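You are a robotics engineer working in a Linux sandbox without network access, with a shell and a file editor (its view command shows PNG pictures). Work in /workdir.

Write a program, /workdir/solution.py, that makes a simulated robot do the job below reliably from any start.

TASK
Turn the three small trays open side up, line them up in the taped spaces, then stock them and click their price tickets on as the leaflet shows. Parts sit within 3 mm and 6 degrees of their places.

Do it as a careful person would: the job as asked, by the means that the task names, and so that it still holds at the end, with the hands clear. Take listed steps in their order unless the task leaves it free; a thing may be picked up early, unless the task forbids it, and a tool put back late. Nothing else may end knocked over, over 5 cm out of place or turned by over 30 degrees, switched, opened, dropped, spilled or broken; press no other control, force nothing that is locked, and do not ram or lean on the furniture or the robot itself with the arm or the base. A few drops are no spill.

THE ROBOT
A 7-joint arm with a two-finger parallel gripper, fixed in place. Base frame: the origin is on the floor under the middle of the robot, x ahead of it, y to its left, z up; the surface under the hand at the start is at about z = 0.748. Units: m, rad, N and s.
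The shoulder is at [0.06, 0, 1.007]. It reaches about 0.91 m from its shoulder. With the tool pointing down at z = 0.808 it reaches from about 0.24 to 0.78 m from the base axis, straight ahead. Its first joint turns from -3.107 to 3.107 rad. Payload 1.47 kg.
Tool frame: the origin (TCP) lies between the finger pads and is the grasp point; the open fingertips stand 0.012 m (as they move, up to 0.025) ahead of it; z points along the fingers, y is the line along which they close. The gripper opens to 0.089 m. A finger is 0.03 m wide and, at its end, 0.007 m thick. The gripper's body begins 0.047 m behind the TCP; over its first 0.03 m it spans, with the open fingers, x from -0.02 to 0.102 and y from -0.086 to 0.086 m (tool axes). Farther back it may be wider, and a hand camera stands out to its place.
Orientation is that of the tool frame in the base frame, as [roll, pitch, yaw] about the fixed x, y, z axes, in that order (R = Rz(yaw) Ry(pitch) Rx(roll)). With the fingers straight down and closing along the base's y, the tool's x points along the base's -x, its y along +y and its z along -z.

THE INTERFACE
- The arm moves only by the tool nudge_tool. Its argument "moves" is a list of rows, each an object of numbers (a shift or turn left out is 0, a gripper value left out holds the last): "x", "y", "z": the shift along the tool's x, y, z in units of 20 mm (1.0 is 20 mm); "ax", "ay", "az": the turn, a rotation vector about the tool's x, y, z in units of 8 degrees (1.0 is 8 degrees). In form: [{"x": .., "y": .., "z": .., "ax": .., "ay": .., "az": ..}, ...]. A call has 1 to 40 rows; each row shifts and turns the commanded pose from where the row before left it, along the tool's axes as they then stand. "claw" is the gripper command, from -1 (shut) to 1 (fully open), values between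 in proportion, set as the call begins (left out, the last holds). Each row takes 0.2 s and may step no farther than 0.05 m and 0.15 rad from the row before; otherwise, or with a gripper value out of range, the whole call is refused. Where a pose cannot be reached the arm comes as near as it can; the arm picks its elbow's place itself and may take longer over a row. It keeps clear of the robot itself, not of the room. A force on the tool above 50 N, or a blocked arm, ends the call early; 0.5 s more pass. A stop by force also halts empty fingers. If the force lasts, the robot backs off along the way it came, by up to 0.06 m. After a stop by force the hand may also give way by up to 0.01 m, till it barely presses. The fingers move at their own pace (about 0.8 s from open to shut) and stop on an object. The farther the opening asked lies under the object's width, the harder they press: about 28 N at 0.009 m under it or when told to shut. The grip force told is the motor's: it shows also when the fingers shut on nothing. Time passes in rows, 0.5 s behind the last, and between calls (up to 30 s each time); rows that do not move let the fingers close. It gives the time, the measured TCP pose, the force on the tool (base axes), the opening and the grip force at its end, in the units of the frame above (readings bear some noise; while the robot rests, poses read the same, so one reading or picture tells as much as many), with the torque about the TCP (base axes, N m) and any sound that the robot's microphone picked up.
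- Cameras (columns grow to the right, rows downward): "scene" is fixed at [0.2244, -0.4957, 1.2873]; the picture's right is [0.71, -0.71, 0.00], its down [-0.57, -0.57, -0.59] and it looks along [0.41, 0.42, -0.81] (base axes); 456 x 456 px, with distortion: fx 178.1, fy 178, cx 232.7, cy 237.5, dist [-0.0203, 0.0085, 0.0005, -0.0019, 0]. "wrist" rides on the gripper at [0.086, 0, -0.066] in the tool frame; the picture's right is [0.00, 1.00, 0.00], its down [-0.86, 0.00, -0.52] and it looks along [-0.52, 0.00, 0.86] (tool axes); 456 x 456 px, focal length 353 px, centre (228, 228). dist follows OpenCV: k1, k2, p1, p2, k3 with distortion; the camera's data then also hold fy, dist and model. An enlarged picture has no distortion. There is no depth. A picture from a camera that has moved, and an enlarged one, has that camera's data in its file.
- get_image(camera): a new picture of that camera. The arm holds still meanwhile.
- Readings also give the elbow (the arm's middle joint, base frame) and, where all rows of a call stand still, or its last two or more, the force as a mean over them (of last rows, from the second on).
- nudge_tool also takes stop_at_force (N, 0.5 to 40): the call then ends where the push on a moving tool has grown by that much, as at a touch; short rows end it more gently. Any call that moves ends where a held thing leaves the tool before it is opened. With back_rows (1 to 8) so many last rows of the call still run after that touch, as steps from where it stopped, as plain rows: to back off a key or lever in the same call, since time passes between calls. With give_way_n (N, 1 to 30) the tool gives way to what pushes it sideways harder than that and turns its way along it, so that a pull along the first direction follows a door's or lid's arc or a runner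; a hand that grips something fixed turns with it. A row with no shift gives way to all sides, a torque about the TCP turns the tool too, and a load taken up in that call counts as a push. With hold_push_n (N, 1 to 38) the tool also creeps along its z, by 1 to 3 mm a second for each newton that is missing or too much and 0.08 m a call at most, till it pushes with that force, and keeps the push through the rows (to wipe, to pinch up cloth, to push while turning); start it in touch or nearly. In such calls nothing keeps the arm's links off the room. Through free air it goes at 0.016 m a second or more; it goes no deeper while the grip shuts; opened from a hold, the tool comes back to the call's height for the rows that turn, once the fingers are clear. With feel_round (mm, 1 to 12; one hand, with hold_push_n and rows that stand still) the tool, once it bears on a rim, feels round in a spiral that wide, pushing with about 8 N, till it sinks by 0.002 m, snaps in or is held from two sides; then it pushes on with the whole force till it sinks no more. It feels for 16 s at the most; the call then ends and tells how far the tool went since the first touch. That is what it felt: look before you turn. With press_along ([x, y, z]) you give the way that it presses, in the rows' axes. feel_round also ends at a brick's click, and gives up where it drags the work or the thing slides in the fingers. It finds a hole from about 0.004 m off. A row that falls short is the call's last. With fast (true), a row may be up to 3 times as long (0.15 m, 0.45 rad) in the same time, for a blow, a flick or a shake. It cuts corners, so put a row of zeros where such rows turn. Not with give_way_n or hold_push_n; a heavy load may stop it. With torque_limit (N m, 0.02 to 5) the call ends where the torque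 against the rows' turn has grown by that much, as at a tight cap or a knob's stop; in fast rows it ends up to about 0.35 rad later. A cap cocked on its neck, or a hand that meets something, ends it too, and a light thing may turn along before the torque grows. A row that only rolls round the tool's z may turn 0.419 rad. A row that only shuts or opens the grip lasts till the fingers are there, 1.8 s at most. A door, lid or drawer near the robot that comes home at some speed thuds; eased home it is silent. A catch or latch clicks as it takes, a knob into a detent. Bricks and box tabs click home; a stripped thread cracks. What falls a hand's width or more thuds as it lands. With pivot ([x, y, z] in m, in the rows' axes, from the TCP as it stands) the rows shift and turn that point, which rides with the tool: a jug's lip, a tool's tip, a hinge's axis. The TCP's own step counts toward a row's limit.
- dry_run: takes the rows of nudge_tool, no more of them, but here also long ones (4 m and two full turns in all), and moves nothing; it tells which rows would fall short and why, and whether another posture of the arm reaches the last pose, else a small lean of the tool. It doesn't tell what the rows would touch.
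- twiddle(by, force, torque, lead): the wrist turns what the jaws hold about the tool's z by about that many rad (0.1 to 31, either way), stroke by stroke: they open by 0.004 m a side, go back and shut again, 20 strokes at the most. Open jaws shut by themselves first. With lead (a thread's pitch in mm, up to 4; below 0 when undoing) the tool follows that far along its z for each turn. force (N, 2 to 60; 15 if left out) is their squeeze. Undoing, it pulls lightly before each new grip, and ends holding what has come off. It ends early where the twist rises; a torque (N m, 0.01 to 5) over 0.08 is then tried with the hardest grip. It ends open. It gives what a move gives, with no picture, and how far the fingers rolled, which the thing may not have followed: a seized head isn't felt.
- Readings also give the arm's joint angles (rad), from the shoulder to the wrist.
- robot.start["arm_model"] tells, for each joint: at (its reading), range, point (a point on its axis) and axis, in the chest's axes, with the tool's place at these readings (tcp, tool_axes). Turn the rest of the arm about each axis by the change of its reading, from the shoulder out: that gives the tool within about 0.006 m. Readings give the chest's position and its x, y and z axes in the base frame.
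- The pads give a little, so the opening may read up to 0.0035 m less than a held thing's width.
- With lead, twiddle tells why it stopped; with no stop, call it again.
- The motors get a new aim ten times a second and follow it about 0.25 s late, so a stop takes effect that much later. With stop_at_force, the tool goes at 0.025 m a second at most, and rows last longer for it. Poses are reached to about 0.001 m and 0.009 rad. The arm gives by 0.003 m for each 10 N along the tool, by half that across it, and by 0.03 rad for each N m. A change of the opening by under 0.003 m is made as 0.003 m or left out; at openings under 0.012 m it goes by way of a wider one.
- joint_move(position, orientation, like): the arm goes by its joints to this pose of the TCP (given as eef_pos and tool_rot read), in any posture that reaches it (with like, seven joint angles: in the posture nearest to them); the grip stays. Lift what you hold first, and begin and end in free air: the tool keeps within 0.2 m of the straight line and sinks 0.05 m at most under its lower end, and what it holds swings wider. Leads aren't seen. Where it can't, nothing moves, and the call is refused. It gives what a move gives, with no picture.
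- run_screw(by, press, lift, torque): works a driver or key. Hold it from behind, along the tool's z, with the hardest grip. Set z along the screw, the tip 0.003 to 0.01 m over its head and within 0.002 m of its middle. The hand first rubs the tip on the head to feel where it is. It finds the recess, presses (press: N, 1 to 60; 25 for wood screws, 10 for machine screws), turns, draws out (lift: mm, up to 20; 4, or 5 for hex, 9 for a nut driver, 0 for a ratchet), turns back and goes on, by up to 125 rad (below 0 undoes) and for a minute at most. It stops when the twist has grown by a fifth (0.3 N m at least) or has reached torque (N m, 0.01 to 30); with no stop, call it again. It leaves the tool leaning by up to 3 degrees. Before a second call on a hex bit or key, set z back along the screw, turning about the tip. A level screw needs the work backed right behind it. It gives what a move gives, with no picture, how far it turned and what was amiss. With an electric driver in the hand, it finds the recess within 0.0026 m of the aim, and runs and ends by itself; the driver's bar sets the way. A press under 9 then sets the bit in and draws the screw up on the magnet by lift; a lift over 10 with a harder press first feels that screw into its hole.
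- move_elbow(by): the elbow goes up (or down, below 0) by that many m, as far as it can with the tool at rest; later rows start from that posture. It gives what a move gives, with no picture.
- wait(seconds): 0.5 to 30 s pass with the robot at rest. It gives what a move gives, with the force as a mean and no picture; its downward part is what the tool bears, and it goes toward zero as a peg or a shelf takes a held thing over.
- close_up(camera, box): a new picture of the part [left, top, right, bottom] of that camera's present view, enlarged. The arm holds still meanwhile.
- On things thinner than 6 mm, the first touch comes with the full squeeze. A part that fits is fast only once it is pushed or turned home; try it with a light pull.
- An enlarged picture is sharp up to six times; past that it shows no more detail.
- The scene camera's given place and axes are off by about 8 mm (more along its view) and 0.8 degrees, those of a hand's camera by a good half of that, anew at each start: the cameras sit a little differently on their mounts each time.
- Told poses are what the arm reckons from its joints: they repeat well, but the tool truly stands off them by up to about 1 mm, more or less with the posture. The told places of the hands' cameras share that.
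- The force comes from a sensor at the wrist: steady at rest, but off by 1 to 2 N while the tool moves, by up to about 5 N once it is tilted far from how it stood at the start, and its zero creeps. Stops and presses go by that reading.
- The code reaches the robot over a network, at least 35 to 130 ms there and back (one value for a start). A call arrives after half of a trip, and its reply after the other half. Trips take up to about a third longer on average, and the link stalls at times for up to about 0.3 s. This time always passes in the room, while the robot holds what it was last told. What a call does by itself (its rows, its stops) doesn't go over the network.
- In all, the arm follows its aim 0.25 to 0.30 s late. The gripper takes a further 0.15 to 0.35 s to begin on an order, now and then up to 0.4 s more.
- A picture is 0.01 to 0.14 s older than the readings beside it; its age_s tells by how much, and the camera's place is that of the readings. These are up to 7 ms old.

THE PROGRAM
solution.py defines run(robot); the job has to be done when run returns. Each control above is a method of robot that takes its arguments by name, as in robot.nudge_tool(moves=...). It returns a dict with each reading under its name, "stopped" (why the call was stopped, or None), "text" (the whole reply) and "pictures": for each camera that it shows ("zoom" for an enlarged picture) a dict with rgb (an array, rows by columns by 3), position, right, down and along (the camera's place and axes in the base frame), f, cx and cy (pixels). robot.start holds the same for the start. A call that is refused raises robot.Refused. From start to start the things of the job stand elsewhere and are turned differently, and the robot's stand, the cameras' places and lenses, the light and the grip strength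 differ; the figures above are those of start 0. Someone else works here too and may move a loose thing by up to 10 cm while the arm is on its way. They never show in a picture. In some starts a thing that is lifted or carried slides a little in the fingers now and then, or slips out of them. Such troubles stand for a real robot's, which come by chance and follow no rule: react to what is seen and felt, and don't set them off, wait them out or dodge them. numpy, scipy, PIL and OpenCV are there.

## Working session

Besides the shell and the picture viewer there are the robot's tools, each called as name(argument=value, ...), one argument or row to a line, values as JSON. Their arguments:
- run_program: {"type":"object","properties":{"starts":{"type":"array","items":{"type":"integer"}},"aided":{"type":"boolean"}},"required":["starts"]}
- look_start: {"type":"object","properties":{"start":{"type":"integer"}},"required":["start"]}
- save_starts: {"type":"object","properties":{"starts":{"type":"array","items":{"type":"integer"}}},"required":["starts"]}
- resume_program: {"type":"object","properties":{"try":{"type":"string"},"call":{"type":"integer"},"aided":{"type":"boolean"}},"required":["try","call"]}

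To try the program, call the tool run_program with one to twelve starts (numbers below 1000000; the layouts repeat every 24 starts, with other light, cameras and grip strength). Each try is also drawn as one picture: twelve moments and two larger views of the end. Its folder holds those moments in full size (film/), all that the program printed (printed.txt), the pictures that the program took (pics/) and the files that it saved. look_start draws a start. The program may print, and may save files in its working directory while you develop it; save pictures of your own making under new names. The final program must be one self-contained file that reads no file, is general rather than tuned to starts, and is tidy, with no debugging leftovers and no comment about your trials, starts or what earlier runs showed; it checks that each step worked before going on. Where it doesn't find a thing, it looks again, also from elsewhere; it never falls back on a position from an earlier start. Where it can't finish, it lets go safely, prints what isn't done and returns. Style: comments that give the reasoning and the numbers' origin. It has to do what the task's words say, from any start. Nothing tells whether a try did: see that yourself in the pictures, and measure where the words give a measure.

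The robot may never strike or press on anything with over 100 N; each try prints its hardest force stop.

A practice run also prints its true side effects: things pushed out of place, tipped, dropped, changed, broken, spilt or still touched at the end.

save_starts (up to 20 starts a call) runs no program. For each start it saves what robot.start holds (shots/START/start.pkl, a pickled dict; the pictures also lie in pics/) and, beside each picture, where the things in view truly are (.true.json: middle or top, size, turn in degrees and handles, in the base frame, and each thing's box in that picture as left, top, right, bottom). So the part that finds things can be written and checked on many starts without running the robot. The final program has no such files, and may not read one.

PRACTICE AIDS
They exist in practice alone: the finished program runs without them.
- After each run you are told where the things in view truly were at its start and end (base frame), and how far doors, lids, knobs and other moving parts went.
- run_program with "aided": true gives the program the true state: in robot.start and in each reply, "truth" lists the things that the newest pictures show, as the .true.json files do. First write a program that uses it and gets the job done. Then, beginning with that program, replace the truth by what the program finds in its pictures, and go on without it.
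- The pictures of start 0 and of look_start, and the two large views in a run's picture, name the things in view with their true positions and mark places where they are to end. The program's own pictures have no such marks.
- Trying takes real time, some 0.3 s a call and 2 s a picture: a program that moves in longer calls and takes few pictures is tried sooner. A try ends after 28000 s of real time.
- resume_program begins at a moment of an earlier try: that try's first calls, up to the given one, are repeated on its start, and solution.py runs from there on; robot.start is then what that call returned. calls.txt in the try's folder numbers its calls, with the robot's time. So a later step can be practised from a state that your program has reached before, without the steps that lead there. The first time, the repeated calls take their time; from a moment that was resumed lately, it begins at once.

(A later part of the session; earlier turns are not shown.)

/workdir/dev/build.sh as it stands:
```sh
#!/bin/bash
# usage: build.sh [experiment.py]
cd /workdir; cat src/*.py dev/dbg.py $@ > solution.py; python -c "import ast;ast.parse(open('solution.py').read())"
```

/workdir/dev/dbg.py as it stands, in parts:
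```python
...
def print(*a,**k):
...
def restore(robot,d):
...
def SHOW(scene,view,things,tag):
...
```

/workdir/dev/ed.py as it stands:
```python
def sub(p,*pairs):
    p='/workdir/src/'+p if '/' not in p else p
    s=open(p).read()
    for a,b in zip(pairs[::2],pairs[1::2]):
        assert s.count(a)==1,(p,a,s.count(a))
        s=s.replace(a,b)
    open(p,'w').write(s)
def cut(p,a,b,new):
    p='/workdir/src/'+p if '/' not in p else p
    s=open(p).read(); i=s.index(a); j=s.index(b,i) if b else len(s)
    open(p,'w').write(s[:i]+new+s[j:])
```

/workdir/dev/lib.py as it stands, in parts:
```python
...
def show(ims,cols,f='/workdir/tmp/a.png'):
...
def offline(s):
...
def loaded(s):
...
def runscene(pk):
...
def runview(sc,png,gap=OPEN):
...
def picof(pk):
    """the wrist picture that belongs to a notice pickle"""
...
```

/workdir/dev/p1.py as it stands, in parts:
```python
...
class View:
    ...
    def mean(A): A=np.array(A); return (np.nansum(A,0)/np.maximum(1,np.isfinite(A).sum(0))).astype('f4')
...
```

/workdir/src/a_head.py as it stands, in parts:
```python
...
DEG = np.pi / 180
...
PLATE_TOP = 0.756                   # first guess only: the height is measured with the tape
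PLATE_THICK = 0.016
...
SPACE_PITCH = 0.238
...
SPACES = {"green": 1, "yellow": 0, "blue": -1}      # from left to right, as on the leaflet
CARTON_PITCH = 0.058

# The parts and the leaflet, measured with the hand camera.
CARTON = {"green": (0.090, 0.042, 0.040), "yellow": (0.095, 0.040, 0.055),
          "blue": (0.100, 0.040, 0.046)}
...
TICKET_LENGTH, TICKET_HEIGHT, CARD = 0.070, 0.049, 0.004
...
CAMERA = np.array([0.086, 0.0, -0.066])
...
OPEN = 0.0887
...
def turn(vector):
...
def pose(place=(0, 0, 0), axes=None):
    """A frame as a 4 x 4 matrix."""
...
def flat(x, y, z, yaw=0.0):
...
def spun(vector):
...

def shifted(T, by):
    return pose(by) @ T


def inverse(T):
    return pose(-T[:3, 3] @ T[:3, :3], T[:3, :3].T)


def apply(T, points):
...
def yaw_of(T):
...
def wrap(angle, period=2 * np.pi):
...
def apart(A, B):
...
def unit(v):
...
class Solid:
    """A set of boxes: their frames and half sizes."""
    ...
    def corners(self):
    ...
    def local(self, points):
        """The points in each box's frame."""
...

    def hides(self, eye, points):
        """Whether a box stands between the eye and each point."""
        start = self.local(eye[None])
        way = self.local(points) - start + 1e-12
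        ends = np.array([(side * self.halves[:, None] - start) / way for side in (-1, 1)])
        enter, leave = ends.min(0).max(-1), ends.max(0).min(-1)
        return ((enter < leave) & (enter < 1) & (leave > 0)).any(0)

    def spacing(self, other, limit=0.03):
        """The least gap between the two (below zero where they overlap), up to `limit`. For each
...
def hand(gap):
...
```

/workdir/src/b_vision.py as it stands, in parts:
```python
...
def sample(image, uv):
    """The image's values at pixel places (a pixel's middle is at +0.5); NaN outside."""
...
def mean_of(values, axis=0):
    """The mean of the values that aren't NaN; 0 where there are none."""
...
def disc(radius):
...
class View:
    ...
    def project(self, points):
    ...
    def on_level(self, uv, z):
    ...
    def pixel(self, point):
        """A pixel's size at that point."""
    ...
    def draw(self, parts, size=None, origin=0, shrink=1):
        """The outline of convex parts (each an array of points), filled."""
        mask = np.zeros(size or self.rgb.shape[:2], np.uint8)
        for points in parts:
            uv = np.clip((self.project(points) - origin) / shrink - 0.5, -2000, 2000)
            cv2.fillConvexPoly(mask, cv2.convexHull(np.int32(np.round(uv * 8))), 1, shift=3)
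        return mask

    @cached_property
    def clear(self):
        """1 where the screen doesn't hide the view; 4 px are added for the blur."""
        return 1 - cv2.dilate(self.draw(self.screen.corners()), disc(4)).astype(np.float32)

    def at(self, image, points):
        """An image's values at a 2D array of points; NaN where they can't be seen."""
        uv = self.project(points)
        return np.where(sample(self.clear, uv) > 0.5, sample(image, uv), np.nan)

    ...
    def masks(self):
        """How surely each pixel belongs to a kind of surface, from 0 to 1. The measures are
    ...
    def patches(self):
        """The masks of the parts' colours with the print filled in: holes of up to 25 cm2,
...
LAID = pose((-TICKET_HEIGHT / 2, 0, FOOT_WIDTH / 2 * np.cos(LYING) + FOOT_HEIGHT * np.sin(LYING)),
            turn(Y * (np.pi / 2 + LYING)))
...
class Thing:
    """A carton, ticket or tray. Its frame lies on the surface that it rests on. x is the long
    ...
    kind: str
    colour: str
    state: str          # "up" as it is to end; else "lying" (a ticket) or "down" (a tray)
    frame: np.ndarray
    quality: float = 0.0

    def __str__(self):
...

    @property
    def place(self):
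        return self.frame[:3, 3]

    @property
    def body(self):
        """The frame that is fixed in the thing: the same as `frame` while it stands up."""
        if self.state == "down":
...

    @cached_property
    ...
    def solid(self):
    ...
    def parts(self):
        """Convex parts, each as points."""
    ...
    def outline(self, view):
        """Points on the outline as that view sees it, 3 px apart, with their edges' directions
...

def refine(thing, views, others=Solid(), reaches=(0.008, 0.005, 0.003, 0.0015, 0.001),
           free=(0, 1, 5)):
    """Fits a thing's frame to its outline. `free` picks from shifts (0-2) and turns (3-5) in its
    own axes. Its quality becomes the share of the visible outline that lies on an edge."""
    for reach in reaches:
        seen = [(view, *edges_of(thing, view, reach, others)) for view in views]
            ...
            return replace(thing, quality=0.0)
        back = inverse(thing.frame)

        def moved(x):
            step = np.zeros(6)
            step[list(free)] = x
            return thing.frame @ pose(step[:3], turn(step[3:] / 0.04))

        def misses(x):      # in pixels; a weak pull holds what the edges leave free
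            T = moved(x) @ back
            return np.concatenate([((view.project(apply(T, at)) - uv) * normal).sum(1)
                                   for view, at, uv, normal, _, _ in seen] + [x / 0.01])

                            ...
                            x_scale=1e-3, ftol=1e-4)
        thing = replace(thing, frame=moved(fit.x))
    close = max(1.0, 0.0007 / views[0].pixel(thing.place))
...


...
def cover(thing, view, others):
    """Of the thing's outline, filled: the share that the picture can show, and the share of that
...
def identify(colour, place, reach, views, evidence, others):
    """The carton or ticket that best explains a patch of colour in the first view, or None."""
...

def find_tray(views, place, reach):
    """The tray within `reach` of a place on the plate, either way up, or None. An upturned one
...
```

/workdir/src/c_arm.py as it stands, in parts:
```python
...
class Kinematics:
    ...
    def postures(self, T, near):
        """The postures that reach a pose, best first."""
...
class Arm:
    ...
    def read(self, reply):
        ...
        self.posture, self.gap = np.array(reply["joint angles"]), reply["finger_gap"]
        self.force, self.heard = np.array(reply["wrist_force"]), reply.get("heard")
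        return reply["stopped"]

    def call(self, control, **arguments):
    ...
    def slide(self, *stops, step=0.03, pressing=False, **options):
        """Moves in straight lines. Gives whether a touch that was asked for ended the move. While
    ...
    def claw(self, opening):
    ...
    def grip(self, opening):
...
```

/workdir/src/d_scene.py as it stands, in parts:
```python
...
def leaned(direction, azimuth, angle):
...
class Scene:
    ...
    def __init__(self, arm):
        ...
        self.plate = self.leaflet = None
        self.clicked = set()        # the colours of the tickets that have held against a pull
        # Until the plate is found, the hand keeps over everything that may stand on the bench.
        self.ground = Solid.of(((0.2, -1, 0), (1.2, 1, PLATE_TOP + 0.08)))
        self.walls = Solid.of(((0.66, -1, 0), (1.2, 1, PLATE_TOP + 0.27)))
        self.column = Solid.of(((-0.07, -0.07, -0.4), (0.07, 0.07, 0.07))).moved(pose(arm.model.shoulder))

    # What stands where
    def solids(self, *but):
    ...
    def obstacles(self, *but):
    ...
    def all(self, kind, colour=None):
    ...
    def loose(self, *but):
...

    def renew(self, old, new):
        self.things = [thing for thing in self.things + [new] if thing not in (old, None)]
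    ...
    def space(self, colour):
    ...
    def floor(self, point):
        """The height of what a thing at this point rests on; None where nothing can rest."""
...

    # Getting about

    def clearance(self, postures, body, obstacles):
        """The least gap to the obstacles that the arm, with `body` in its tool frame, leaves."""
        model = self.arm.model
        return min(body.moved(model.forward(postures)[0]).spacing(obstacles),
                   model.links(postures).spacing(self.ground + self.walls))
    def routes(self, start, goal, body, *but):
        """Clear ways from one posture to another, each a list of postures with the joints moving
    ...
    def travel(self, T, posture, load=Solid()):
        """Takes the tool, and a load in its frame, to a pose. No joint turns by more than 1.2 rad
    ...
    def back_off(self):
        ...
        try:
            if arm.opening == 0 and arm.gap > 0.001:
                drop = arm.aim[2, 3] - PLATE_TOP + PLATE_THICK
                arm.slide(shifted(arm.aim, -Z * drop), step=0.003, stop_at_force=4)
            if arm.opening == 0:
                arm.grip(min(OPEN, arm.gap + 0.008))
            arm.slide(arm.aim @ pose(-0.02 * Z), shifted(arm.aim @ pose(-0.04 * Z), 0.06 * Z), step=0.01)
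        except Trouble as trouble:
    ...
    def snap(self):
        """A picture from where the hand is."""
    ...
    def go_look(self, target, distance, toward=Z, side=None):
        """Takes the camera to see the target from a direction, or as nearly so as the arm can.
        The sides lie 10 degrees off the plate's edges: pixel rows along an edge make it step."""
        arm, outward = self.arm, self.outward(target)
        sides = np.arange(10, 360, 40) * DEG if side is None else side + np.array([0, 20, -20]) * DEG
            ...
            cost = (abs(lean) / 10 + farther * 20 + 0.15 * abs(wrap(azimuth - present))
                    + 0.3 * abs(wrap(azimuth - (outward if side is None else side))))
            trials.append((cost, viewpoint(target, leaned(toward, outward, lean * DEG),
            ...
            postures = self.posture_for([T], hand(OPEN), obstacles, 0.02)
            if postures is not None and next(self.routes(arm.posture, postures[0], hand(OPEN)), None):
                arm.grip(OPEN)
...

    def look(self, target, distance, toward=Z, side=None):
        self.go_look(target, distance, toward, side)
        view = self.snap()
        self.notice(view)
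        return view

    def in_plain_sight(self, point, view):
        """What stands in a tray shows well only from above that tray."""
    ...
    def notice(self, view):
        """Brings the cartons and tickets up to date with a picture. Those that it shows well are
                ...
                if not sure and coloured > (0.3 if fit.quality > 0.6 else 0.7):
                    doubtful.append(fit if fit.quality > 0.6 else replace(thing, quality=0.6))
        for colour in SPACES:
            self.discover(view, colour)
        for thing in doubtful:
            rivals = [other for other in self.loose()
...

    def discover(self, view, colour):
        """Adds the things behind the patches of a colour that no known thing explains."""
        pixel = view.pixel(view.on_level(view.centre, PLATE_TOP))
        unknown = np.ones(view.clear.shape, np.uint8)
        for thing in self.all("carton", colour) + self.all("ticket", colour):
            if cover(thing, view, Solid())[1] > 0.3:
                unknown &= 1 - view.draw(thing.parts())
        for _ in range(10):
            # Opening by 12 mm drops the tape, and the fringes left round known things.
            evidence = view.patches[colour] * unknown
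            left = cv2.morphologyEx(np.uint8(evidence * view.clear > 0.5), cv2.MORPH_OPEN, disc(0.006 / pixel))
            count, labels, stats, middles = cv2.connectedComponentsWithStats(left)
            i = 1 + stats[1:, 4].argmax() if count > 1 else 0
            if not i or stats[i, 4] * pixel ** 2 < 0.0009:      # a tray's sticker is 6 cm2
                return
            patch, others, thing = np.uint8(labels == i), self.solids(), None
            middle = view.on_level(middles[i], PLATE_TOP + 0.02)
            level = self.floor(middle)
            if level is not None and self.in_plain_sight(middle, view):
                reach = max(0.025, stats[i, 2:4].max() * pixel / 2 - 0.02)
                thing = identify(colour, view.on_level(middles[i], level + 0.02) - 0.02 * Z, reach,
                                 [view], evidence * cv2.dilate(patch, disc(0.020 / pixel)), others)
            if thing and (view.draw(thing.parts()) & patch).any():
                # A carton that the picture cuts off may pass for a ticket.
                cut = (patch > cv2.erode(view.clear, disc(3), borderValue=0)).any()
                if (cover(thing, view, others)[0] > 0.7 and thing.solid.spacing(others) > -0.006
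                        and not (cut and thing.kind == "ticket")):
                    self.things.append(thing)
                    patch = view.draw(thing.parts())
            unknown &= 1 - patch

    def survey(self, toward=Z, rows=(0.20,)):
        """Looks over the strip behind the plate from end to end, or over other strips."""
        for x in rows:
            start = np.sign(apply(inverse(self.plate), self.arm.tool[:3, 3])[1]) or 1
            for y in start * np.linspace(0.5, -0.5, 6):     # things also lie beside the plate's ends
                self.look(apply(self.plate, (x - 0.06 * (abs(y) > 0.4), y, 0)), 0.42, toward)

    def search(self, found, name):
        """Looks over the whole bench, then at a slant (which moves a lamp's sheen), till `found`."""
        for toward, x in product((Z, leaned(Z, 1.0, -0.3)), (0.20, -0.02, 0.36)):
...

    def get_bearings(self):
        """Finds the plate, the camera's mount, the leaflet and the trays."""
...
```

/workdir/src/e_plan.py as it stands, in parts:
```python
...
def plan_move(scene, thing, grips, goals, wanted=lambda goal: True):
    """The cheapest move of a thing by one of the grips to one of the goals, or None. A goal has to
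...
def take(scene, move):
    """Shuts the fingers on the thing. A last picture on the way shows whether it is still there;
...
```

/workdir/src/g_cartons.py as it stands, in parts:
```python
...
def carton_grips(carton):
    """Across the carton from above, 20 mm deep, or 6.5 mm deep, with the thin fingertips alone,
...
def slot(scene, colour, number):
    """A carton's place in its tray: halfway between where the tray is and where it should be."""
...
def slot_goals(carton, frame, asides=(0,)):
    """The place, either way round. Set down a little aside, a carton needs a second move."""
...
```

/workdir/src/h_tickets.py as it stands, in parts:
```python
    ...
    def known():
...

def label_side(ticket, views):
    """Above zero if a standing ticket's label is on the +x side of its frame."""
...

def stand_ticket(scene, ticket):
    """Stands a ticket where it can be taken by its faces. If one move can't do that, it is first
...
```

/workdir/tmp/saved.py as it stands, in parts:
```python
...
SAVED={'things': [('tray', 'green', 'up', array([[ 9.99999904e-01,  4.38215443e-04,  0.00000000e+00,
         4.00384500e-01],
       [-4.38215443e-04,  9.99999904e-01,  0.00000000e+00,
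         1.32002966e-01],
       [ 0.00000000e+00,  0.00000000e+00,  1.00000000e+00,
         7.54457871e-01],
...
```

```bash
cd /workdir; for s in 1 2 3 5 6 7 8 9 10 11 12; do echo -n "$s: "; awk '/MOVE/{k=$5 substr($6,1,1)} / shut /{ if (k ~ /carton/) printf "%s%s ", substr(k,7,1), $NF}' runs/042_start$s/printed.txt; echo; done; for s in 1 2 3 5 6 7 8 9 10 11 12; do echo -n "$s: "; grep "stock yellow \[(" runs/042_start$s/printed.txt | tail -1 | sed -E 's/.*stock yellow //; s/array//g; s/ +/ /g'; done
```

```text
1: g42.2 g42.2 g42.2 g42.2 g42.2 g42.2 y38.8 y38.8 y38.0 y37.2 b39.9 b39.9 b39.9 b39.9 
2: g42.0 g42.0 g42.0 g42.0 g42.0 g42.0 g42.0 g42.0 g42.0 g42.0 g42.0 g46.8 g42.0 g44.4 g42.0 y38.4 y39.2 y38.4 y38.8 y38.8 b40.0 b40.0 b40.0 b40.0 b40.0 b45.2 b44.8 b44.8 
3: g42.1 g42.1 g42.1 g42.1 g42.1 y39.4 y38.6 y0.0 y38.6 b40.2 b40.2 b40.2 b40.2 b40.2 
5: g42.0 g42.0 g42.0 g42.0 g42.0 y37.5 y39.2 
6: g42.0 g42.0 g42.0 g42.0 y38.9 y38.9 y37.9 b40.0 b40.0 b40.0 b40.0 b40.0 
7: g42.1 g42.1 g42.1 g42.1 g42.1 y39.2 y38.9 y38.9 b40.0 b40.0 b40.0 
8: g42.1 g42.1 g42.1 g42.1 g42.1 y38.9 y38.9 y38.0 b40.0 b40.0 b40.0 
9: g42.0 g42.0 g42.0 g42.0 g42.0 y38.4 y38.8 y38.4 b39.9 b39.9 b39.9 b39.9 
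10: g42.1 g42.1 g42.1 g42.1 g42.1 y38.9 y38.9 y38.9 b40.0 b40.0 b40.0 b40.0 b40.0 
11: g42.2 g42.2 g42.2 g42.2 g42.2 y38.8 y38.8 y38.8 b39.9 b39.9 b39.9 b39.9 b39.9 
12: g42.0 g42.0 g42.0 g42.0 g42.0 y38.7 y38.0 y38.7 b40.0 b40.0 b40.0 
1: [(([-0.6, -0.7]), 0.3, 1.0), (([ 0.9, -0.8]), 0.2, 0.99), (([-0.2, 1. ]), 0.3, 0.64)]
2: [(([-0.1, 0.3]), 0.2, 1.0), (([0.1, 0.8]), 0.2, 1.0), (([0.9, 0.7]), 0.0, 1.0)]
3: [(([0. , 0.1]), 0.1, 1.0), (([0.3, 0.1]), 0.1, 1.0), (([0.9, 0.3]), 0.1, 1.0)]
5: [(([ 0.4, -0.1]), 0.2, 0.99)]
6: [(([0.4, 0.1]), 0.3, 1.0), (([ 0.2, -0.4]), 0.1, 1.0), (([0.6, 0.3]), 0.2, 0.99)]
7: [(([-0.5, 0.5]), 0.2, 1.0), (([ 0.1, -0.1]), 0.1, 0.99), (([-0.8, 0.3]), 0.2, 1.0)]
8: [(([0.4, 0.2]), 0.1, 1.0), (([-0.9, 0.3]), 0.2, 1.0), (([0.3, 0.9]), 0.0, 0.97)]
9: [(([0.7, 0.4]), 0.0, 1.0), (([0.1, 0.3]), 0.0, 1.0), (([0.4, 0.3]), 0.0, 0.99)]
10: [(([-0.6, 0.6]), 0.1, 1.0), (([-0.2, 0.7]), 0.0, 1.0), (([0.8, 0.8]), 0.1, 1.0)]
11: [(([ 0.4, -0. ]), 0.0, 1.0), (([ 0.8, -0.6]), 0.2, 1.0), (([ 0.6, -0.2]), 0.3, 1.0)]
12: [(([0. , 0.4]), 0.2, 1.0), (([-0.7, 0.1]), 0.2, 0.8), (([0.6, 0.3]), 0.1, 0.99)]
```

```bash
cd /workdir; cat > tmp/q.py <<'E'
exec(open('dev/lib.py').read())
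ims=[]
for pk in ('runs/042_start5/n0322.pkl',sorted(glob.glob('runs/042_start1/n04*.pkl'))[0],None):
    if pk is None: break
    for pk in ([pk] if 'start5' in pk else sorted(glob.glob('runs/042_start1/n0*.pkl'))):
        sc=runscene(pk)
        if np.linalg.norm((apply(sc.d['tool'],CAMERA)-sc.space('yellow')[:3,3])[:2])<0.05 and sc.d['tool'][2,3]>0.95: last=pk
    sc=runscene(last); v=runview(sc,picof(last)); print(last)
    g=np.arange(-0.1,0.1,0.00033); P=apply(sc.space('yellow'),np.stack(np.broadcast_arrays(-g[120:-120,None],-g[None],0.058),-1))
    im=np.uint8(np.clip(np.nan_to_num(sample(v.rgb,v.project(P))),0,255)); ims.append(im)
show(ims,2)
E
python tmp/q.py
```

```text
runs/042_start5/n0322.pkl
runs/042_start1/n0387.pkl
```

View /workdir/tmp/a.png

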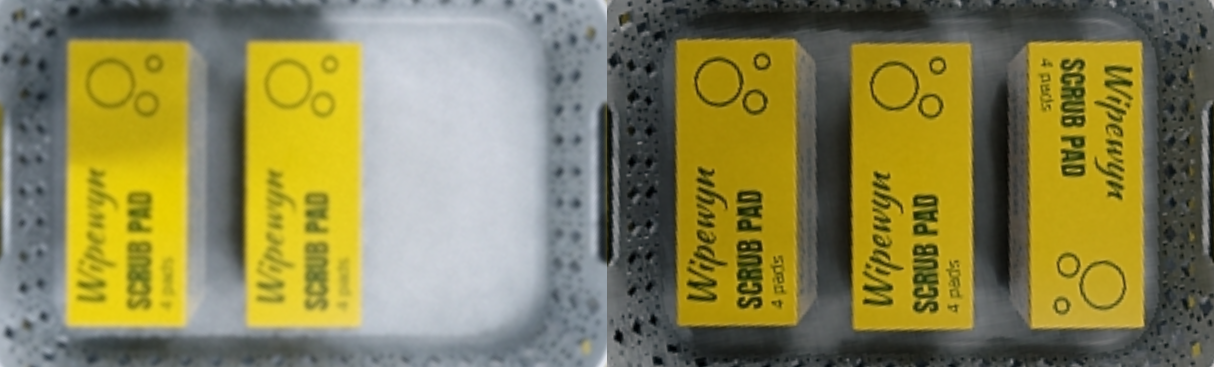

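```bash
cd /workdir; python dev/saved.py runs/042_start5/n0282.pkl; cat > dev/x20.py <<'E'
def run(robot):
    scene=restore(robot,SAVED); arm=scene.arm; R=arm.robot
    def g(o,rows=1):
        r=R.nudge_tool(moves=[{}]*rows,claw=arm.claw(o)); arm.read(r); r2=R.wait(seconds=0.5)
        print(f"ask {o*1e3:.1f} gap {r['finger_gap']*1e3:.2f} {r2['finger_gap']*1e3:.2f} f {r['finger_force']:.1f} {r2['finger_force']:.1f}")
    for o in (0.053,0.0436,0.039,0.0436,0.038): g(o)
    for colour,asks in (('yellow',(0.0396,0.039,0.0385,0.038)),('blue',(0.039,0.038))):
        c=min(scene.all('carton',colour),key=lambda t:abs(t.place[1]))
        scene.look(c.place,0.3); c=min(scene.all('carton',colour),key=lambda t:apart(t.frame,c.frame))
        move=plan_move(scene,c,carton_grips(c),slot_goals(c,slot(scene,colour,0)))
        p=move.take.path; scene.travel(p[0],move.take.postures[0]); arm.grip(0.053); arm.slide(p[-1],step=0.01)
        for ask in asks:
            g(0.0436); g(ask); arm.slide(shifted(p[-1],0.01*Z),step=0.005); r=R.wait(seconds=0.5); print('   lifted',r['wrist_force'],r['finger_gap'],r['finger_force']); arm.slide(shifted(p[-1],0.0003*Z),step=0.005)
        g(0.053); g(asks[1]); g(0.053); arm.slide(p[0])
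        scene.look(c.place,0.3); print([round(t.quality,2) for t in scene.all('carton',colour)])
E
dev/build.sh tmp/saved.py dev/x20.py
```

```text
resume 042_start5 281
```

resume_program(
  try="042_start5",
  call=281,
)

```text
start 5: the program ran to its end; ended at 541 s after 85 calls; force stops 0; side effects: none; picture: runs/043_start5/film.png
truly, at the start (base frame, m): 
truly, at the end (base frame, m): small basket tray middle [0.401, 0.085, 0.786], turned -90.0 degrees; small basket tray middle [0.4, -0.153, 0.786], turned -90.0 degrees; small basket tray middle [0.4, -0.392, 0.786], turned -90.0 degrees; dish bar pack middle [0.401, 0.085, 0.779], turned 0.0 degrees; dish bar pack middle [0.401, 0.142, 0.779], turned 0.0 degrees; dish bar pack middle [0.401, 0.026, 0.779], turned 0.0 degrees; scrub pad pack middle [0.593, -0.203, 0.767], turned -4.0 degrees; scrub pad pack middle [0.604, -0.279, 0.767], turned -8.0 degrees; scrub pad pack middle [0.621, -0.352, 0.767], turned -2.0 degrees; laundry bar pack middle [0.599, 0.327, 0.763], turned -157.0 degrees; laundry bar pack middle [0.693, 0.239, 0.763], turned 97.0 degrees; laundry bar pack middle [0.591, 0.164, 0.763], turned 92.0 degrees; price ticket middle [0.565, -0.433, 0.747], turned 73.0 degrees; price ticket middle [0.639, -0.617, 0.747], turned 8.0 degrees; price ticket middle [0.667, -0.488, 0.747], turned 51.0 degrees; leaflet middle [0.791, -0.132, 0.873], turned -89.0 degrees
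ask 53.0 gap 52.40 52.40 f 0.0 0.0
ask 43.6 gap 43.70 43.70 f 0.0 0.0
ask 39.0 gap 38.40 38.40 f 0.1 0.0
ask 43.6 gap 43.70 43.70 f 0.0 0.0
ask 38.0 gap 37.50 37.50 f 0.1 0.0
ask 43.6 gap 43.10 43.10 f 0.0 0.0
ask 39.6 gap 40.00 40.00 f 1.3 1.0
   lifted [-0.2, 0.4, -1.0] 0.04 1.9
ask 43.6 gap 43.70 43.70 f 0.1 0.0
ask 39.0 gap 39.50 39.50 f 2.8 2.4
   lifted [-0.3, 0.5, -0.9] 0.0395 2.4
ask 43.6 gap 43.70 43.70 f 0.0 0.1
ask 38.5 gap 39.50 39.50 f 2.8 2.7
   lifted [-0.5, 0.3, -1.0] 0.0395 2.7
ask 43.6 gap 43.70 43.70 f 0.1 0.2
ask 38.0 gap 39.50 39.50 f 5.1 5.0
   lifted [-0.4, 0.1, -1.0] 0.0395 4.2
ask 53.0 gap 53.20 53.20 f 0.0 0.0
ask 39.0 gap 40.00 40.00 f 1.4 1.0
ask 53.0 gap 52.90 52.90 f 0.0 0.1
[0.91, 1.0, 0.73]
ask 43.6 gap 43.70 43.70 f 0.1 0.0
ask 39.0 gap 40.00 40.00 f 2.7 3.3
   lifted [-0.5, 0.7, -2.8] 0.04 2.8
ask 43.6 gap 43.70 43.70 f 0.1 0.1
ask 38.0 gap 40.00 40.00 f 17.1 16.8
   lifted [-0.5, 0.4, -2.8] 0.04 16.9
ask 53.0 gap 52.90 52.90 f 0.1 0.0
ask 38.0 gap 40.00 40.00 f 16.8 16.6
ask 53.0 gap 52.90 52.90 f 0.1 0.0
[1.0, 0.99, 1.0]
```

```bash
cd /workdir; cat > dev/x20.py <<'E'
def run(robot):
    scene=restore(robot,SAVED); arm=scene.arm; R=arm.robot
    def g(o,rows=1):
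        r=R.nudge_tool(moves=[{}]*rows,claw=arm.claw(o)); arm.read(r)
        return f"{r['finger_gap']*1e3:.1f}/{r['finger_force']:.0f}"
    for c,asks in zip(scene.all('carton','yellow'),((0.037,0.036),(0.035,0.034),(0.033,0.032))):
        scene.look(c.place,0.3); c=min(scene.all('carton','yellow'),key=lambda t:apart(t.frame,c.frame))
        move=plan_move(scene,c,carton_grips(c),slot_goals(c,slot(scene,'yellow',0)))
        p=move.take.path; scene.travel(p[0],move.take.postures[0]); arm.grip(0.053); arm.slide(p[-1],step=0.01)
        for ask in asks:
            out=[]
            for o in (0.064,0.053,0.0436,0.058,0.064): g(o); out.append(g(ask))
            g(0.0436); print(ask,out,'light',g(0.0385))
        g(0.053); arm.slide(p[0])
E
dev/build.sh tmp/saved.py dev/x20.py
```

```text
(no output)
```

resume_program(
  try="042_start5",
  call=281,
)

```text
start 5: the program ran to its end; ended at 570 s after 95 calls; force stops 0; side effects: none; picture: runs/044_start5/film.png
truly, at the start (base frame, m): 
truly, at the end (base frame, m): small basket tray middle [0.401, 0.085, 0.786], turned -90.0 degrees; small basket tray middle [0.4, -0.153, 0.786], turned -90.0 degrees; small basket tray middle [0.4, -0.392, 0.786], turned -90.0 degrees; dish bar pack middle [0.401, 0.085, 0.779], turned 0.0 degrees; dish bar pack middle [0.401, 0.142, 0.779], turned 0.0 degrees; dish bar pack middle [0.401, 0.026, 0.779], turned 0.0 degrees; scrub pad pack middle [0.593, -0.203, 0.767], turned -4.0 degrees; scrub pad pack middle [0.603, -0.279, 0.767], turned -8.0 degrees; scrub pad pack middle [0.621, -0.352, 0.767], turned -2.0 degrees; laundry bar pack middle [0.599, 0.327, 0.763], turned -157.0 degrees; price ticket middle [0.565, -0.433, 0.747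], turned 73.0 degrees; price ticket middle [0.639, -0.617, 0.747], turned 8.0 degrees; price ticket middle [0.667, -0.488, 0.747], turned 51.0 degrees; leaflet middle [0.791, -0.132, 0.873], turned -89.0 degrees
0.037 ['39.5/7', '39.5/6', '39.5/6', '39.5/6', '39.5/6'] light 39.5/4
0.036 ['39.5/9', '39.5/8', '39.5/11', '39.5/8', '39.5/9'] light 39.5/3
0.035 ['39.2/12', '39.2/11', '39.2/13', '39.2/11', '39.2/11'] light 40.0/2
0.034 ['39.2/14', '39.2/14', '39.2/14', '39.2/14', '39.2/14'] light 39.5/2
0.033 ['39.2/17', '39.2/16', '39.2/16', '39.2/16', '39.2/16'] light 39.5/3
0.032 ['39.2/19', '39.2/21', '39.2/21', '39.2/21', '39.2/22'] light 39.5/3
```

```bash
cd /workdir; cp -r src src_v1; python - <<'E'
exec(open('dev/ed.py').read())
sub('a_head.py','''    def hides(self, eye, points):
        """Whether a box stands between the eye and each point."""
        start = self.local(eye[None])
        way = self.local(points) - start + 1e-12
        ends = np.array([(side * self.halves[:, None] - start) / way for side in (-1, 1)])
        enter, leave = ends.min(0).max(-1), ends.max(0).min(-1)
        return ((enter < leave) & (enter < 1) & (leave > 0)).any(0)
''','''    def entry(self, eye, points):
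        """For each box and point: after what part of the way from the eye to the point that line
        enters the box. It is infinite where the line misses."""
        start = self.local(eye[None])
        way = (self.local(points) - start + 1e-12).transpose(2, 0, 1).copy()
        middle, half = -start.transpose(2, 0, 1) / way, np.abs(self.halves.T[..., None] / way)
        enter, leave = (middle - half).max(0), (middle + half).min(0)
        return np.where((enter < leave) & (leave > 0), enter, np.inf)

    def hides(self, eye, points):
        return (self.entry(eye, points) < 1).any(0)
''',
'''def shifted(T, by):
    return pose(by) @ T
''','''def shifted(T, by):
    return pose(by) @ T


def about(point, vector):
    """A turn about a point."""
    return pose(point) @ spun(vector) @ pose(-point)
''',
'''CARTON_PITCH = 0.058
''','''CARTON_PITCH = 0.058
NUMBER = {"carton": 3, "ticket": 1}                 # of each colour
''')
sub('b_vision.py','''    state: str          # "up" as it is to end; else "lying" (a ticket) or "down" (a tray)
    frame: np.ndarray
    quality: float = 0.0
''','''    state: str          # "up" as it is to end, "lying" (a ticket), "down" (a tray), or "askew"
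    frame: np.ndarray   # if askew, the body's frame
    quality: float = 0.0
    doubtful: bool = False      # it has to be seen from several sides before it is handled
''',
'''    @cached_property
    def shape(self):''','''    @property
    def middle(self):
        """In the body's frame."""
        return np.vstack(self.shape.corners()).max(0) * Z / 2

    @cached_property
    def shape(self):''',
'''def refine(thing, views, others=Solid(), reaches=(0.008, 0.005, 0.003, 0.0015, 0.001),
           free=(0, 1, 5)):
    """Fits a thing's frame to its outline. `free` picks from shifts (0-2) and turns (3-5) in its
    own axes. Its quality becomes the share of the visible outline that lies on an edge."""
''','''def refine(thing, views, others=Solid(), reaches=(0.008, 0.005, 0.003, 0.0015, 0.001), level=True):
    """Fits a thing's frame to its outline; if `level`, it keeps its height and its lean. Its
    quality becomes the share of the visible outline that lies on an edge."""
    free = [0, 1, 5] if level else list(range(6))
''',
'''        back = inverse(thing.frame)

        def moved(x):
            step = np.zeros(6)
            step[list(free)] = x
            return thing.frame @ pose(step[:3], turn(step[3:] / 0.04))

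        def misses(x):      # in pixels; a weak pull holds what the edges leave free
            T = moved(x) @ back
''','''
        def motion(x):
            step = np.zeros(6)
            step[free] = x
            return shifted(about(thing.place, step[3:] / 0.04), step[:3])

        def misses(x):      # in pixels; a weak pull holds what the edges leave free
            T = motion(x)
''',
"frame=moved(fit.x))","frame=motion(fit.x) @ thing.frame)",
'''def find_tray(views, place, reach):''','''def sight_lines(view, point, colour, known, others):
    """Lines of sight 5 mm apart round a point, each up to what it meets first, and whether they
    show the colour (1) or not (-1). Those that show a `known` thing of that colour tell nothing."""
    steps = np.arange(-15, 16) * 0.005
    grid = np.stack(np.meshgrid(steps, steps), -1).reshape(-1, 2)
    points = point + grid[np.linalg.norm(grid, axis=1) < 0.078] @ view.frame[:3, :2].T
    values = 2 * view.at(view.patches[colour], points[None])[0] - 1
    points += points - view.eye
    ends = others.entry(view.eye, points).min(0, initial=1)
    explained = (known.entry(view.eye, points) < ends + 0.01).any(0) & (values > 0)
    keep = np.isfinite(values) & ~explained
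    return view.eye, (view.eye + ends[:, None] * (points - view.eye))[keep], values[keep]


def tumble(thing, lines, rng):
    """Seeks a thing in any pose near its place: random poses are scored by the lines of sight
    that they cross, and the best are varied in ever smaller steps. Gives (score, thing) pairs,
    best first; the score is 1 if all of the colour is explained."""
    def scores(frames):
        boxes, total = thing.shape.moved(frames @ pose(-thing.middle)), 0
        for eye, ends, values in lines:
            total += (boxes.entry(eye, ends) < 1).reshape(len(frames), -1, len(ends)).any(1) @ values
        return total / max(sum(values[values > 0].sum() for _, _, values in lines), 1)

    def varied(frames, shift, angle):
        frames = frames.copy()
        frames[:, :3, 3] += rng.normal(size=(len(frames), 3)) * shift
        turns = Rotation.from_rotvec(rng.normal(size=(len(frames), 3)) * angle)
        frames[:, :3, :3] = turns.as_matrix() @ frames[:, :3, :3]
        return frames

    frames = varied(np.tile(pose(thing.place), (2400, 1, 1)), (0.008, 0.008, 0.015), 3)
    frames = frames[np.concatenate([scores(part) for part in np.split(frames, 8)]).argsort()[-16:]]
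    for size in np.geomspace(1, 0.15, 12):
        trials = varied(np.repeat(frames, 24, 0), 0.005 * size, 0.2 * size)
        trials[::24] = frames
        frames = trials[24 * np.arange(16) + scores(trials).reshape(16, 24).argmax(1)]
    found = [(score, replace(thing, state="askew", frame=frame @ pose(-thing.middle)))
             for score, frame in zip(scores(frames), frames)]
    return sorted(found, key=lambda pair: -pair[0])


def quarter_turns(carton, views, others):
    """By how many quarter turns about its length a carton's frame has to be rolled so that z
    points to its top. The barcode on each end is at the bottom, on green cartons at the right."""
    grid = np.stack(np.meshgrid(0, *[np.linspace(-0.017, 0.017, 15)] * 2), -1).reshape(-1, 3)
    down = np.zeros(3)
    for view, end in product(views, (X, -X)):
        face = apply(carton.body, carton.middle + end * CARTON[carton.colour][0] / 2 + grid)
        toward = unit(view.eye - face.mean(0)) @ carton.body[:3, :3] @ end
        plain = view.at(view.masks[carton.colour], face[None])[0]
        plain[others.hides(view.eye, face + 0.01 * (view.eye - face))] = np.nan
        if toward > 0.25 and np.isfinite(plain).mean() > 0.7:
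            barcode = mean_of((np.nanmean(plain) - plain)[:, None] * grid)
            down += toward * (np.cross(barcode, end) if carton.colour == "green" else barcode)
    LOG('barcode', carton.colour, down * 1e3)
    if np.linalg.norm(down) < 0.0003:       # no end was seen: the top is taken to be uppermost
        down = -carton.body[2, :3]
    return round(np.arctan2(down[1], -down[2]) / (np.pi / 2))


def label_side(ticket, views):
    """Above zero if a standing ticket's label is on the +x side of its frame."""
    face = np.stack(np.meshgrid(0, np.linspace(-0.025, 0.025, 21), np.linspace(0.018, 0.042, 9)), -1)[:, 0]
    score = 0.0
    for view in views:
        toward = unit(view.eye - ticket.place) @ ticket.frame[:3, 0]
        coloured = view.at(view.masks[ticket.colour], apply(ticket.frame, face + np.sign(toward) * CARD / 2 * X))
        if abs(toward) > 0.2:
            score += toward * (0.65 - mean_of(coloured.ravel()))
    return score


def find_tray(views, place, reach):''')
cut('h_tickets.py','def label_side','def stand_ticket','')
E
grep -n "free=" src/*.py
cat > tmp/q.py <<'E'
exec(open('dev/lib.py').read())
out={c:[] for c in SPACES}
def LOG(tag,c,d): out[c].append(d)
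for s in range(20):
    sc=loaded(s); _,V=offline(s)
    for t in sc.all('carton'):
        for v in V:
            if v.pixel(t.place)<0.0011: quarter_turns(t,[v],sc.solids(t))
for c,d in out.items():
    d=np.array(d); d=d[np.abs(d).sum(1)>0]; a=np.degrees(np.arctan2(d[:,1],-d[:,2])); m=np.linalg.norm(d,axis=1)
    print(c,len(d),'size',np.percentile(m,[0,5,50,95]),'angle',np.percentile(a,[0,5,50,95,100]),[(round(x),round(y,2)) for x,y in zip(a,m) if abs(x)>35])
E
python tmp/q.py
```

```text
green 68 size [0.59 0.91 1.13 1.37] angle [-34.69 -25.73  12.23  29.8   37.06] [(37, np.float64(0.99))]
yellow 49 size [0.69 0.77 1.05 1.32] angle [-16.59  -8.89  -0.21   5.83  17.63] []
blue 10 size [1.1  1.12 1.39 2.27] angle [-18.89 -16.62   3.22   5.57   6.5 ] []
```

```bash
cd /workdir; python - <<'E'
exec(open('dev/ed.py').read())
sub('b_vision.py',"np.linspace(-0.017, 0.017, 15)","np.linspace(-0.015, 0.015, 15)")
sub('c_arm.py','''        self.force, self.heard = np.array(reply["wrist_force"]), reply.get("heard")
''','''        self.force, self.heard = np.array(reply["wrist_force"]), reply.get("heard")
        self.holding = reply["finger_force"] > 5 and self.gap > 0.001
''')
sub('d_scene.py','''        self.clicked = set()        # the colours of the tickets that have held against a pull
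''','''        self.clicked = set()        # the colours of the tickets that have held against a pull
        self.surveyed = False       # things that turn up after that may have fallen anyhow
        self.dropped = []           # things that have slipped and aren't found yet
        self.strays = []            # the colours and places that the last picture left unexplained
        self.failures, self.rng = 0, np.random.default_rng(0)
''',
'''    def renew(self, old, new):''','''    def missing(self, colour):
        """The kinds of which not all of that colour are known."""
        return [kind for kind in NUMBER if len(self.all(kind, colour)) < NUMBER[kind]]

    def renew(self, old, new):''',
'''    # Getting about
''','''    # Getting about

    def whim(self):
        """Added to the costs of choices, so that what has just failed is tried in another way."""
        return 0.5 * self.failures * self.rng.random()
''',
'''            if arm.opening == 0 and arm.gap > 0.001:
                drop = arm.aim[2, 3] - PLATE_TOP + PLATE_THICK
                arm.slide(shifted(arm.aim, -Z * drop), step=0.003, stop_at_force=4)
            if arm.opening == 0:
                arm.grip(min(OPEN, arm.gap + 0.008))
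''','''            if arm.holding:
                drop = arm.aim[2, 3] - PLATE_TOP + PLATE_THICK
                arm.slide(shifted(arm.aim, -Z * drop), step=0.003, stop_at_force=4)
                arm.grip(min(OPEN, arm.gap + 0.008))
''',
'''        The sides lie 10 degrees off the plate's edges: pixel rows along an edge make it step."""''',
'''        The sides lie 10 degrees off the plate's edges: pixel rows along an edge make it step.
        With the elbow bent by over 2.7 rad the hand would come too near the arm itself."""''',
'''                    + 0.3 * abs(wrap(azimuth - (outward if side is None else side))))''',
'''                    + 0.3 * abs(wrap(azimuth - (outward if side is None else side))) + self.whim())''',
'''            if postures is not None and next(self.routes(arm.posture, postures[0], hand(OPEN)), None):''',
'''            if (postures is not None and postures[0, 3] < 2.7
                    and next(self.routes(arm.posture, postures[0], hand(OPEN)), None)):''',
'''                    doubtful.append(fit if fit.quality > 0.6 else replace(thing, quality=0.6))
        for colour in SPACES:
            self.discover(view, colour)
''','''                    kept = fit if fit.quality > 0.6 else replace(thing, quality=0.6)
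                    doubtful.append(replace(kept, doubtful=self.surveyed))
        self.strays = []
        for colour in SPACES:
            self.discover(view, colour)
''')
cut('d_scene.py','    def discover(self','    def get_bearings','''    def discover(self, view, colour):
        """Adds the things behind the patches of a colour that no known thing explains."""
        pixel = view.pixel(view.on_level(view.centre, PLATE_TOP))
        unknown = np.ones(view.clear.shape, np.uint8)
        for thing in self.all("carton", colour) + self.all("ticket", colour):
            if cover(thing, view, Solid())[1] > 0.3:
                unknown &= 1 - view.draw(thing.parts())
        for _ in range(10):
            # Opening by 12 mm drops the tape, and the fringes left round known things.
            evidence = view.patches[colour] * unknown
            left = cv2.morphologyEx(np.uint8(evidence * view.clear > 0.5), cv2.MORPH_OPEN, disc(0.006 / pixel))
            count, labels, stats, middles = cv2.connectedComponentsWithStats(left)
            i = 1 + stats[1:, 4].argmax() if count > 1 else 0
            if not i or stats[i, 4] * pixel ** 2 < 0.0009:      # a tray's sticker is 6 cm2
                return
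            patch, others = np.uint8(labels == i), self.solids()
            middle = view.on_level(middles[i], PLATE_TOP + 0.02)
            level = self.floor(middle)
            if level is not None and self.in_plain_sight(middle, view):
                reach = max(0.025, stats[i, 2:4].max() * pixel / 2 - 0.02)
                thing = identify(colour, view.on_level(middles[i], level + 0.02) - 0.02 * Z, reach,
                                 [view], evidence * cv2.dilate(patch, disc(0.020 / pixel)), others)
                # A carton that the picture cuts off may pass for a ticket.
                cut = (patch > cv2.erode(view.clear, disc(3), borderValue=0)).any()
                if (thing and (view.draw(thing.parts()) & patch).any() and cover(thing, view, others)[0] > 0.7
                        and thing.solid.spacing(others) > -0.006 and not (cut and thing.kind == "ticket")):
                    self.things.append(replace(thing, doubtful=self.surveyed))
                    patch = view.draw(thing.parts())
                else:
                    self.strays.append((colour, middle))
            unknown &= 1 - patch

    def examine(self, colour, place, guess=None):
        """Looks at a place from above and from the sides, and makes out the thing of that colour
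        there and how it lies. It is first taken to be the `guess`, resting as usual."""
        self.renew(None, guess) if guess and guess not in self.things else None
        yaw = yaw_of(guess.frame if guess else self.plate)
        views = [self.view(place, 0.28)]
        views += [self.view(place, 0.28, leaned(Z, yaw + side, 28 * DEG)) for side in (0, np.pi)]
        others, fits = self.obstacles(guess), []
        if guess and guess.state != "askew":
            ways = (("up", 0), ("lying", 0), ("lying", np.pi))[:3 if guess.kind == "ticket" else 1]
            fits = [refine(replace(guess, state=state, frame=guess.frame @ spun(Z * half)), views, others)
                    for state, half in ways]
        best = max(fits, key=lambda fit: fit.quality, default=None)
        LOG('examine', colour, guess and guess.kind, [round(f.quality, 2) for f in fits], apply(inverse(self.plate), place) * 1e3)
        if not best or best.quality < 0.85:
            views += [self.view(place, 0.28, leaned(Z, yaw + side * np.pi / 2, 28 * DEG)) for side in (1, -1)]
            self.renew(guess, None)
            fits = [refine(fit, views, others) for fit in fits] + self.tumbled(colour, place, views)
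            best = max(fits, key=lambda fit: fit.quality - 0.1 * (fit.state == "askew"), default=None)
        self.renew(guess, None)
        KEEP(self, views, colour, place, guess)
        if not best or best.quality < 0.6:
            return None
        if best.kind == "carton":
            if best.state == "askew":
                views += [self.view(apply(best.body, best.middle), 0.28, unit(Z + 0.6 * end * best.body[:3, 0]))
                          for end in (1, -1)]
            quarters = quarter_turns(best, views, others)
            if quarters:
                rolled = best.body @ about(best.middle, X * quarters * np.pi / 2)
                best = refine(replace(best, state="askew", frame=rolled), views, others, level=False)
        best = self.at_rest(best, views, others)
        if best.kind == "ticket" and best.state == "up" and label_side(best, views) < 0:
            best = replace(best, frame=best.frame @ spun(Z * np.pi))
        LOG('examined', str(best), best.state, best.quality, apply(inverse(self.plate), best.place) * 1e3, 'z', best.body[:3, 2], 'x', best.body[:3, 0])
        SHOW(self, views, [best], 'exam')
        return self.renew(None, replace(best, doubtful=False))

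    def tumbled(self, colour, place, views):
        """Fits, in any pose, of the things of that colour that aren't known to be elsewhere."""
        known = sum((thing.solid for thing in self.loose() if thing.colour == colour), Solid())
        others, middle, fits = self.obstacles(), np.r_[place[:2], PLATE_TOP + 0.02], []
        lines = [sight_lines(view, middle, colour, known, others) for view in views]
        found = [pair for kind in self.missing(colour) or NUMBER
                 for pair in tumble(Thing(kind, colour, "askew", pose(middle)), lines, self.rng)[:5]]
        for score, thing in found:
            if score > max(0.4, max(found, key=lambda pair: pair[0])[0] - 0.1):
                fits.append(refine(thing, views, others, level=False))
        LOG('tumbled', [(t.kind[0], round(float(s), 2)) for s, t in found], [round(f.quality, 2) for f in fits])
        return [fit for fit in fits if fit.solid.spacing(others) > -0.008]

    def at_rest(self, thing, views, others):
        """A thing that was fitted as askew, in its usual state if it is in one."""
        for state in ("up", "lying")[:1 + (thing.kind == "ticket")] if thing.state == "askew" else ():
            frame = thing.body @ inverse(LAID if state == "lying" else np.eye(4))
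            level = self.floor(frame[:3, 3])
            if frame[2, 2] > np.cos(10 * DEG) and level is not None and abs(frame[2, 3] - level) < 0.006:
                fit = refine(replace(thing, state=state, frame=flat(*frame[:2, 3], level, yaw_of(frame))), views, others)
                if fit.quality > thing.quality - 0.12:
                    return fit
        return thing

    def survey(self):
        """Looks over the strip behind the plate from end to end, and beside the plate's ends."""
        start = np.sign(apply(inverse(self.plate), self.arm.tool[:3, 3])[1]) or 1
        for y in start * np.linspace(0.5, -0.5, 6):
            self.look(apply(self.plate, (0.20 - 0.06 * (abs(y) > 0.4), y, 0)), 0.42)
        self.surveyed = True

    def search(self, colour, found, start):
        """Looks over the whole bench, beginning near `start`, till a thing of that colour is
        `found`; the second time at a slant, which moves a lamp's sheen."""
        places = [apply(self.plate, (x, k * SPACE_PITCH, 0)) for x in (0, 0.19, 0.36) for k in range(-2, 3)]
        places.sort(key=lambda place: np.linalg.norm((place - start)[:2]))
        tried = []
        for toward, place in product((Z, leaned(Z, 1.0, -10 * DEG)), places):
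            if found():
                break
            self.look(place, 0.42, toward)
            for stray in [stray for shade, stray in self.strays if shade == colour]:
                if not found() and all(np.linalg.norm(stray - other) > 0.02 for other in tried):
                    tried.append(stray)
                    self.examine(colour, stray)
        return found()

''')
sub('d_scene.py','''    def look(self, target, distance, toward=Z, side=None):
        self.go_look(target, distance, toward, side)
        view = self.snap()
        self.notice(view)
        return view
''','''    def view(self, target, distance, toward=Z):
        self.go_look(target, distance, toward)
        return self.snap()

    def look(self, target, distance, toward=Z):
        self.notice(self.view(target, distance, toward))
''','''        self.renew(None, guess) if guess and guess not in self.things else None
''','')
E
```

```text
(no output)
```

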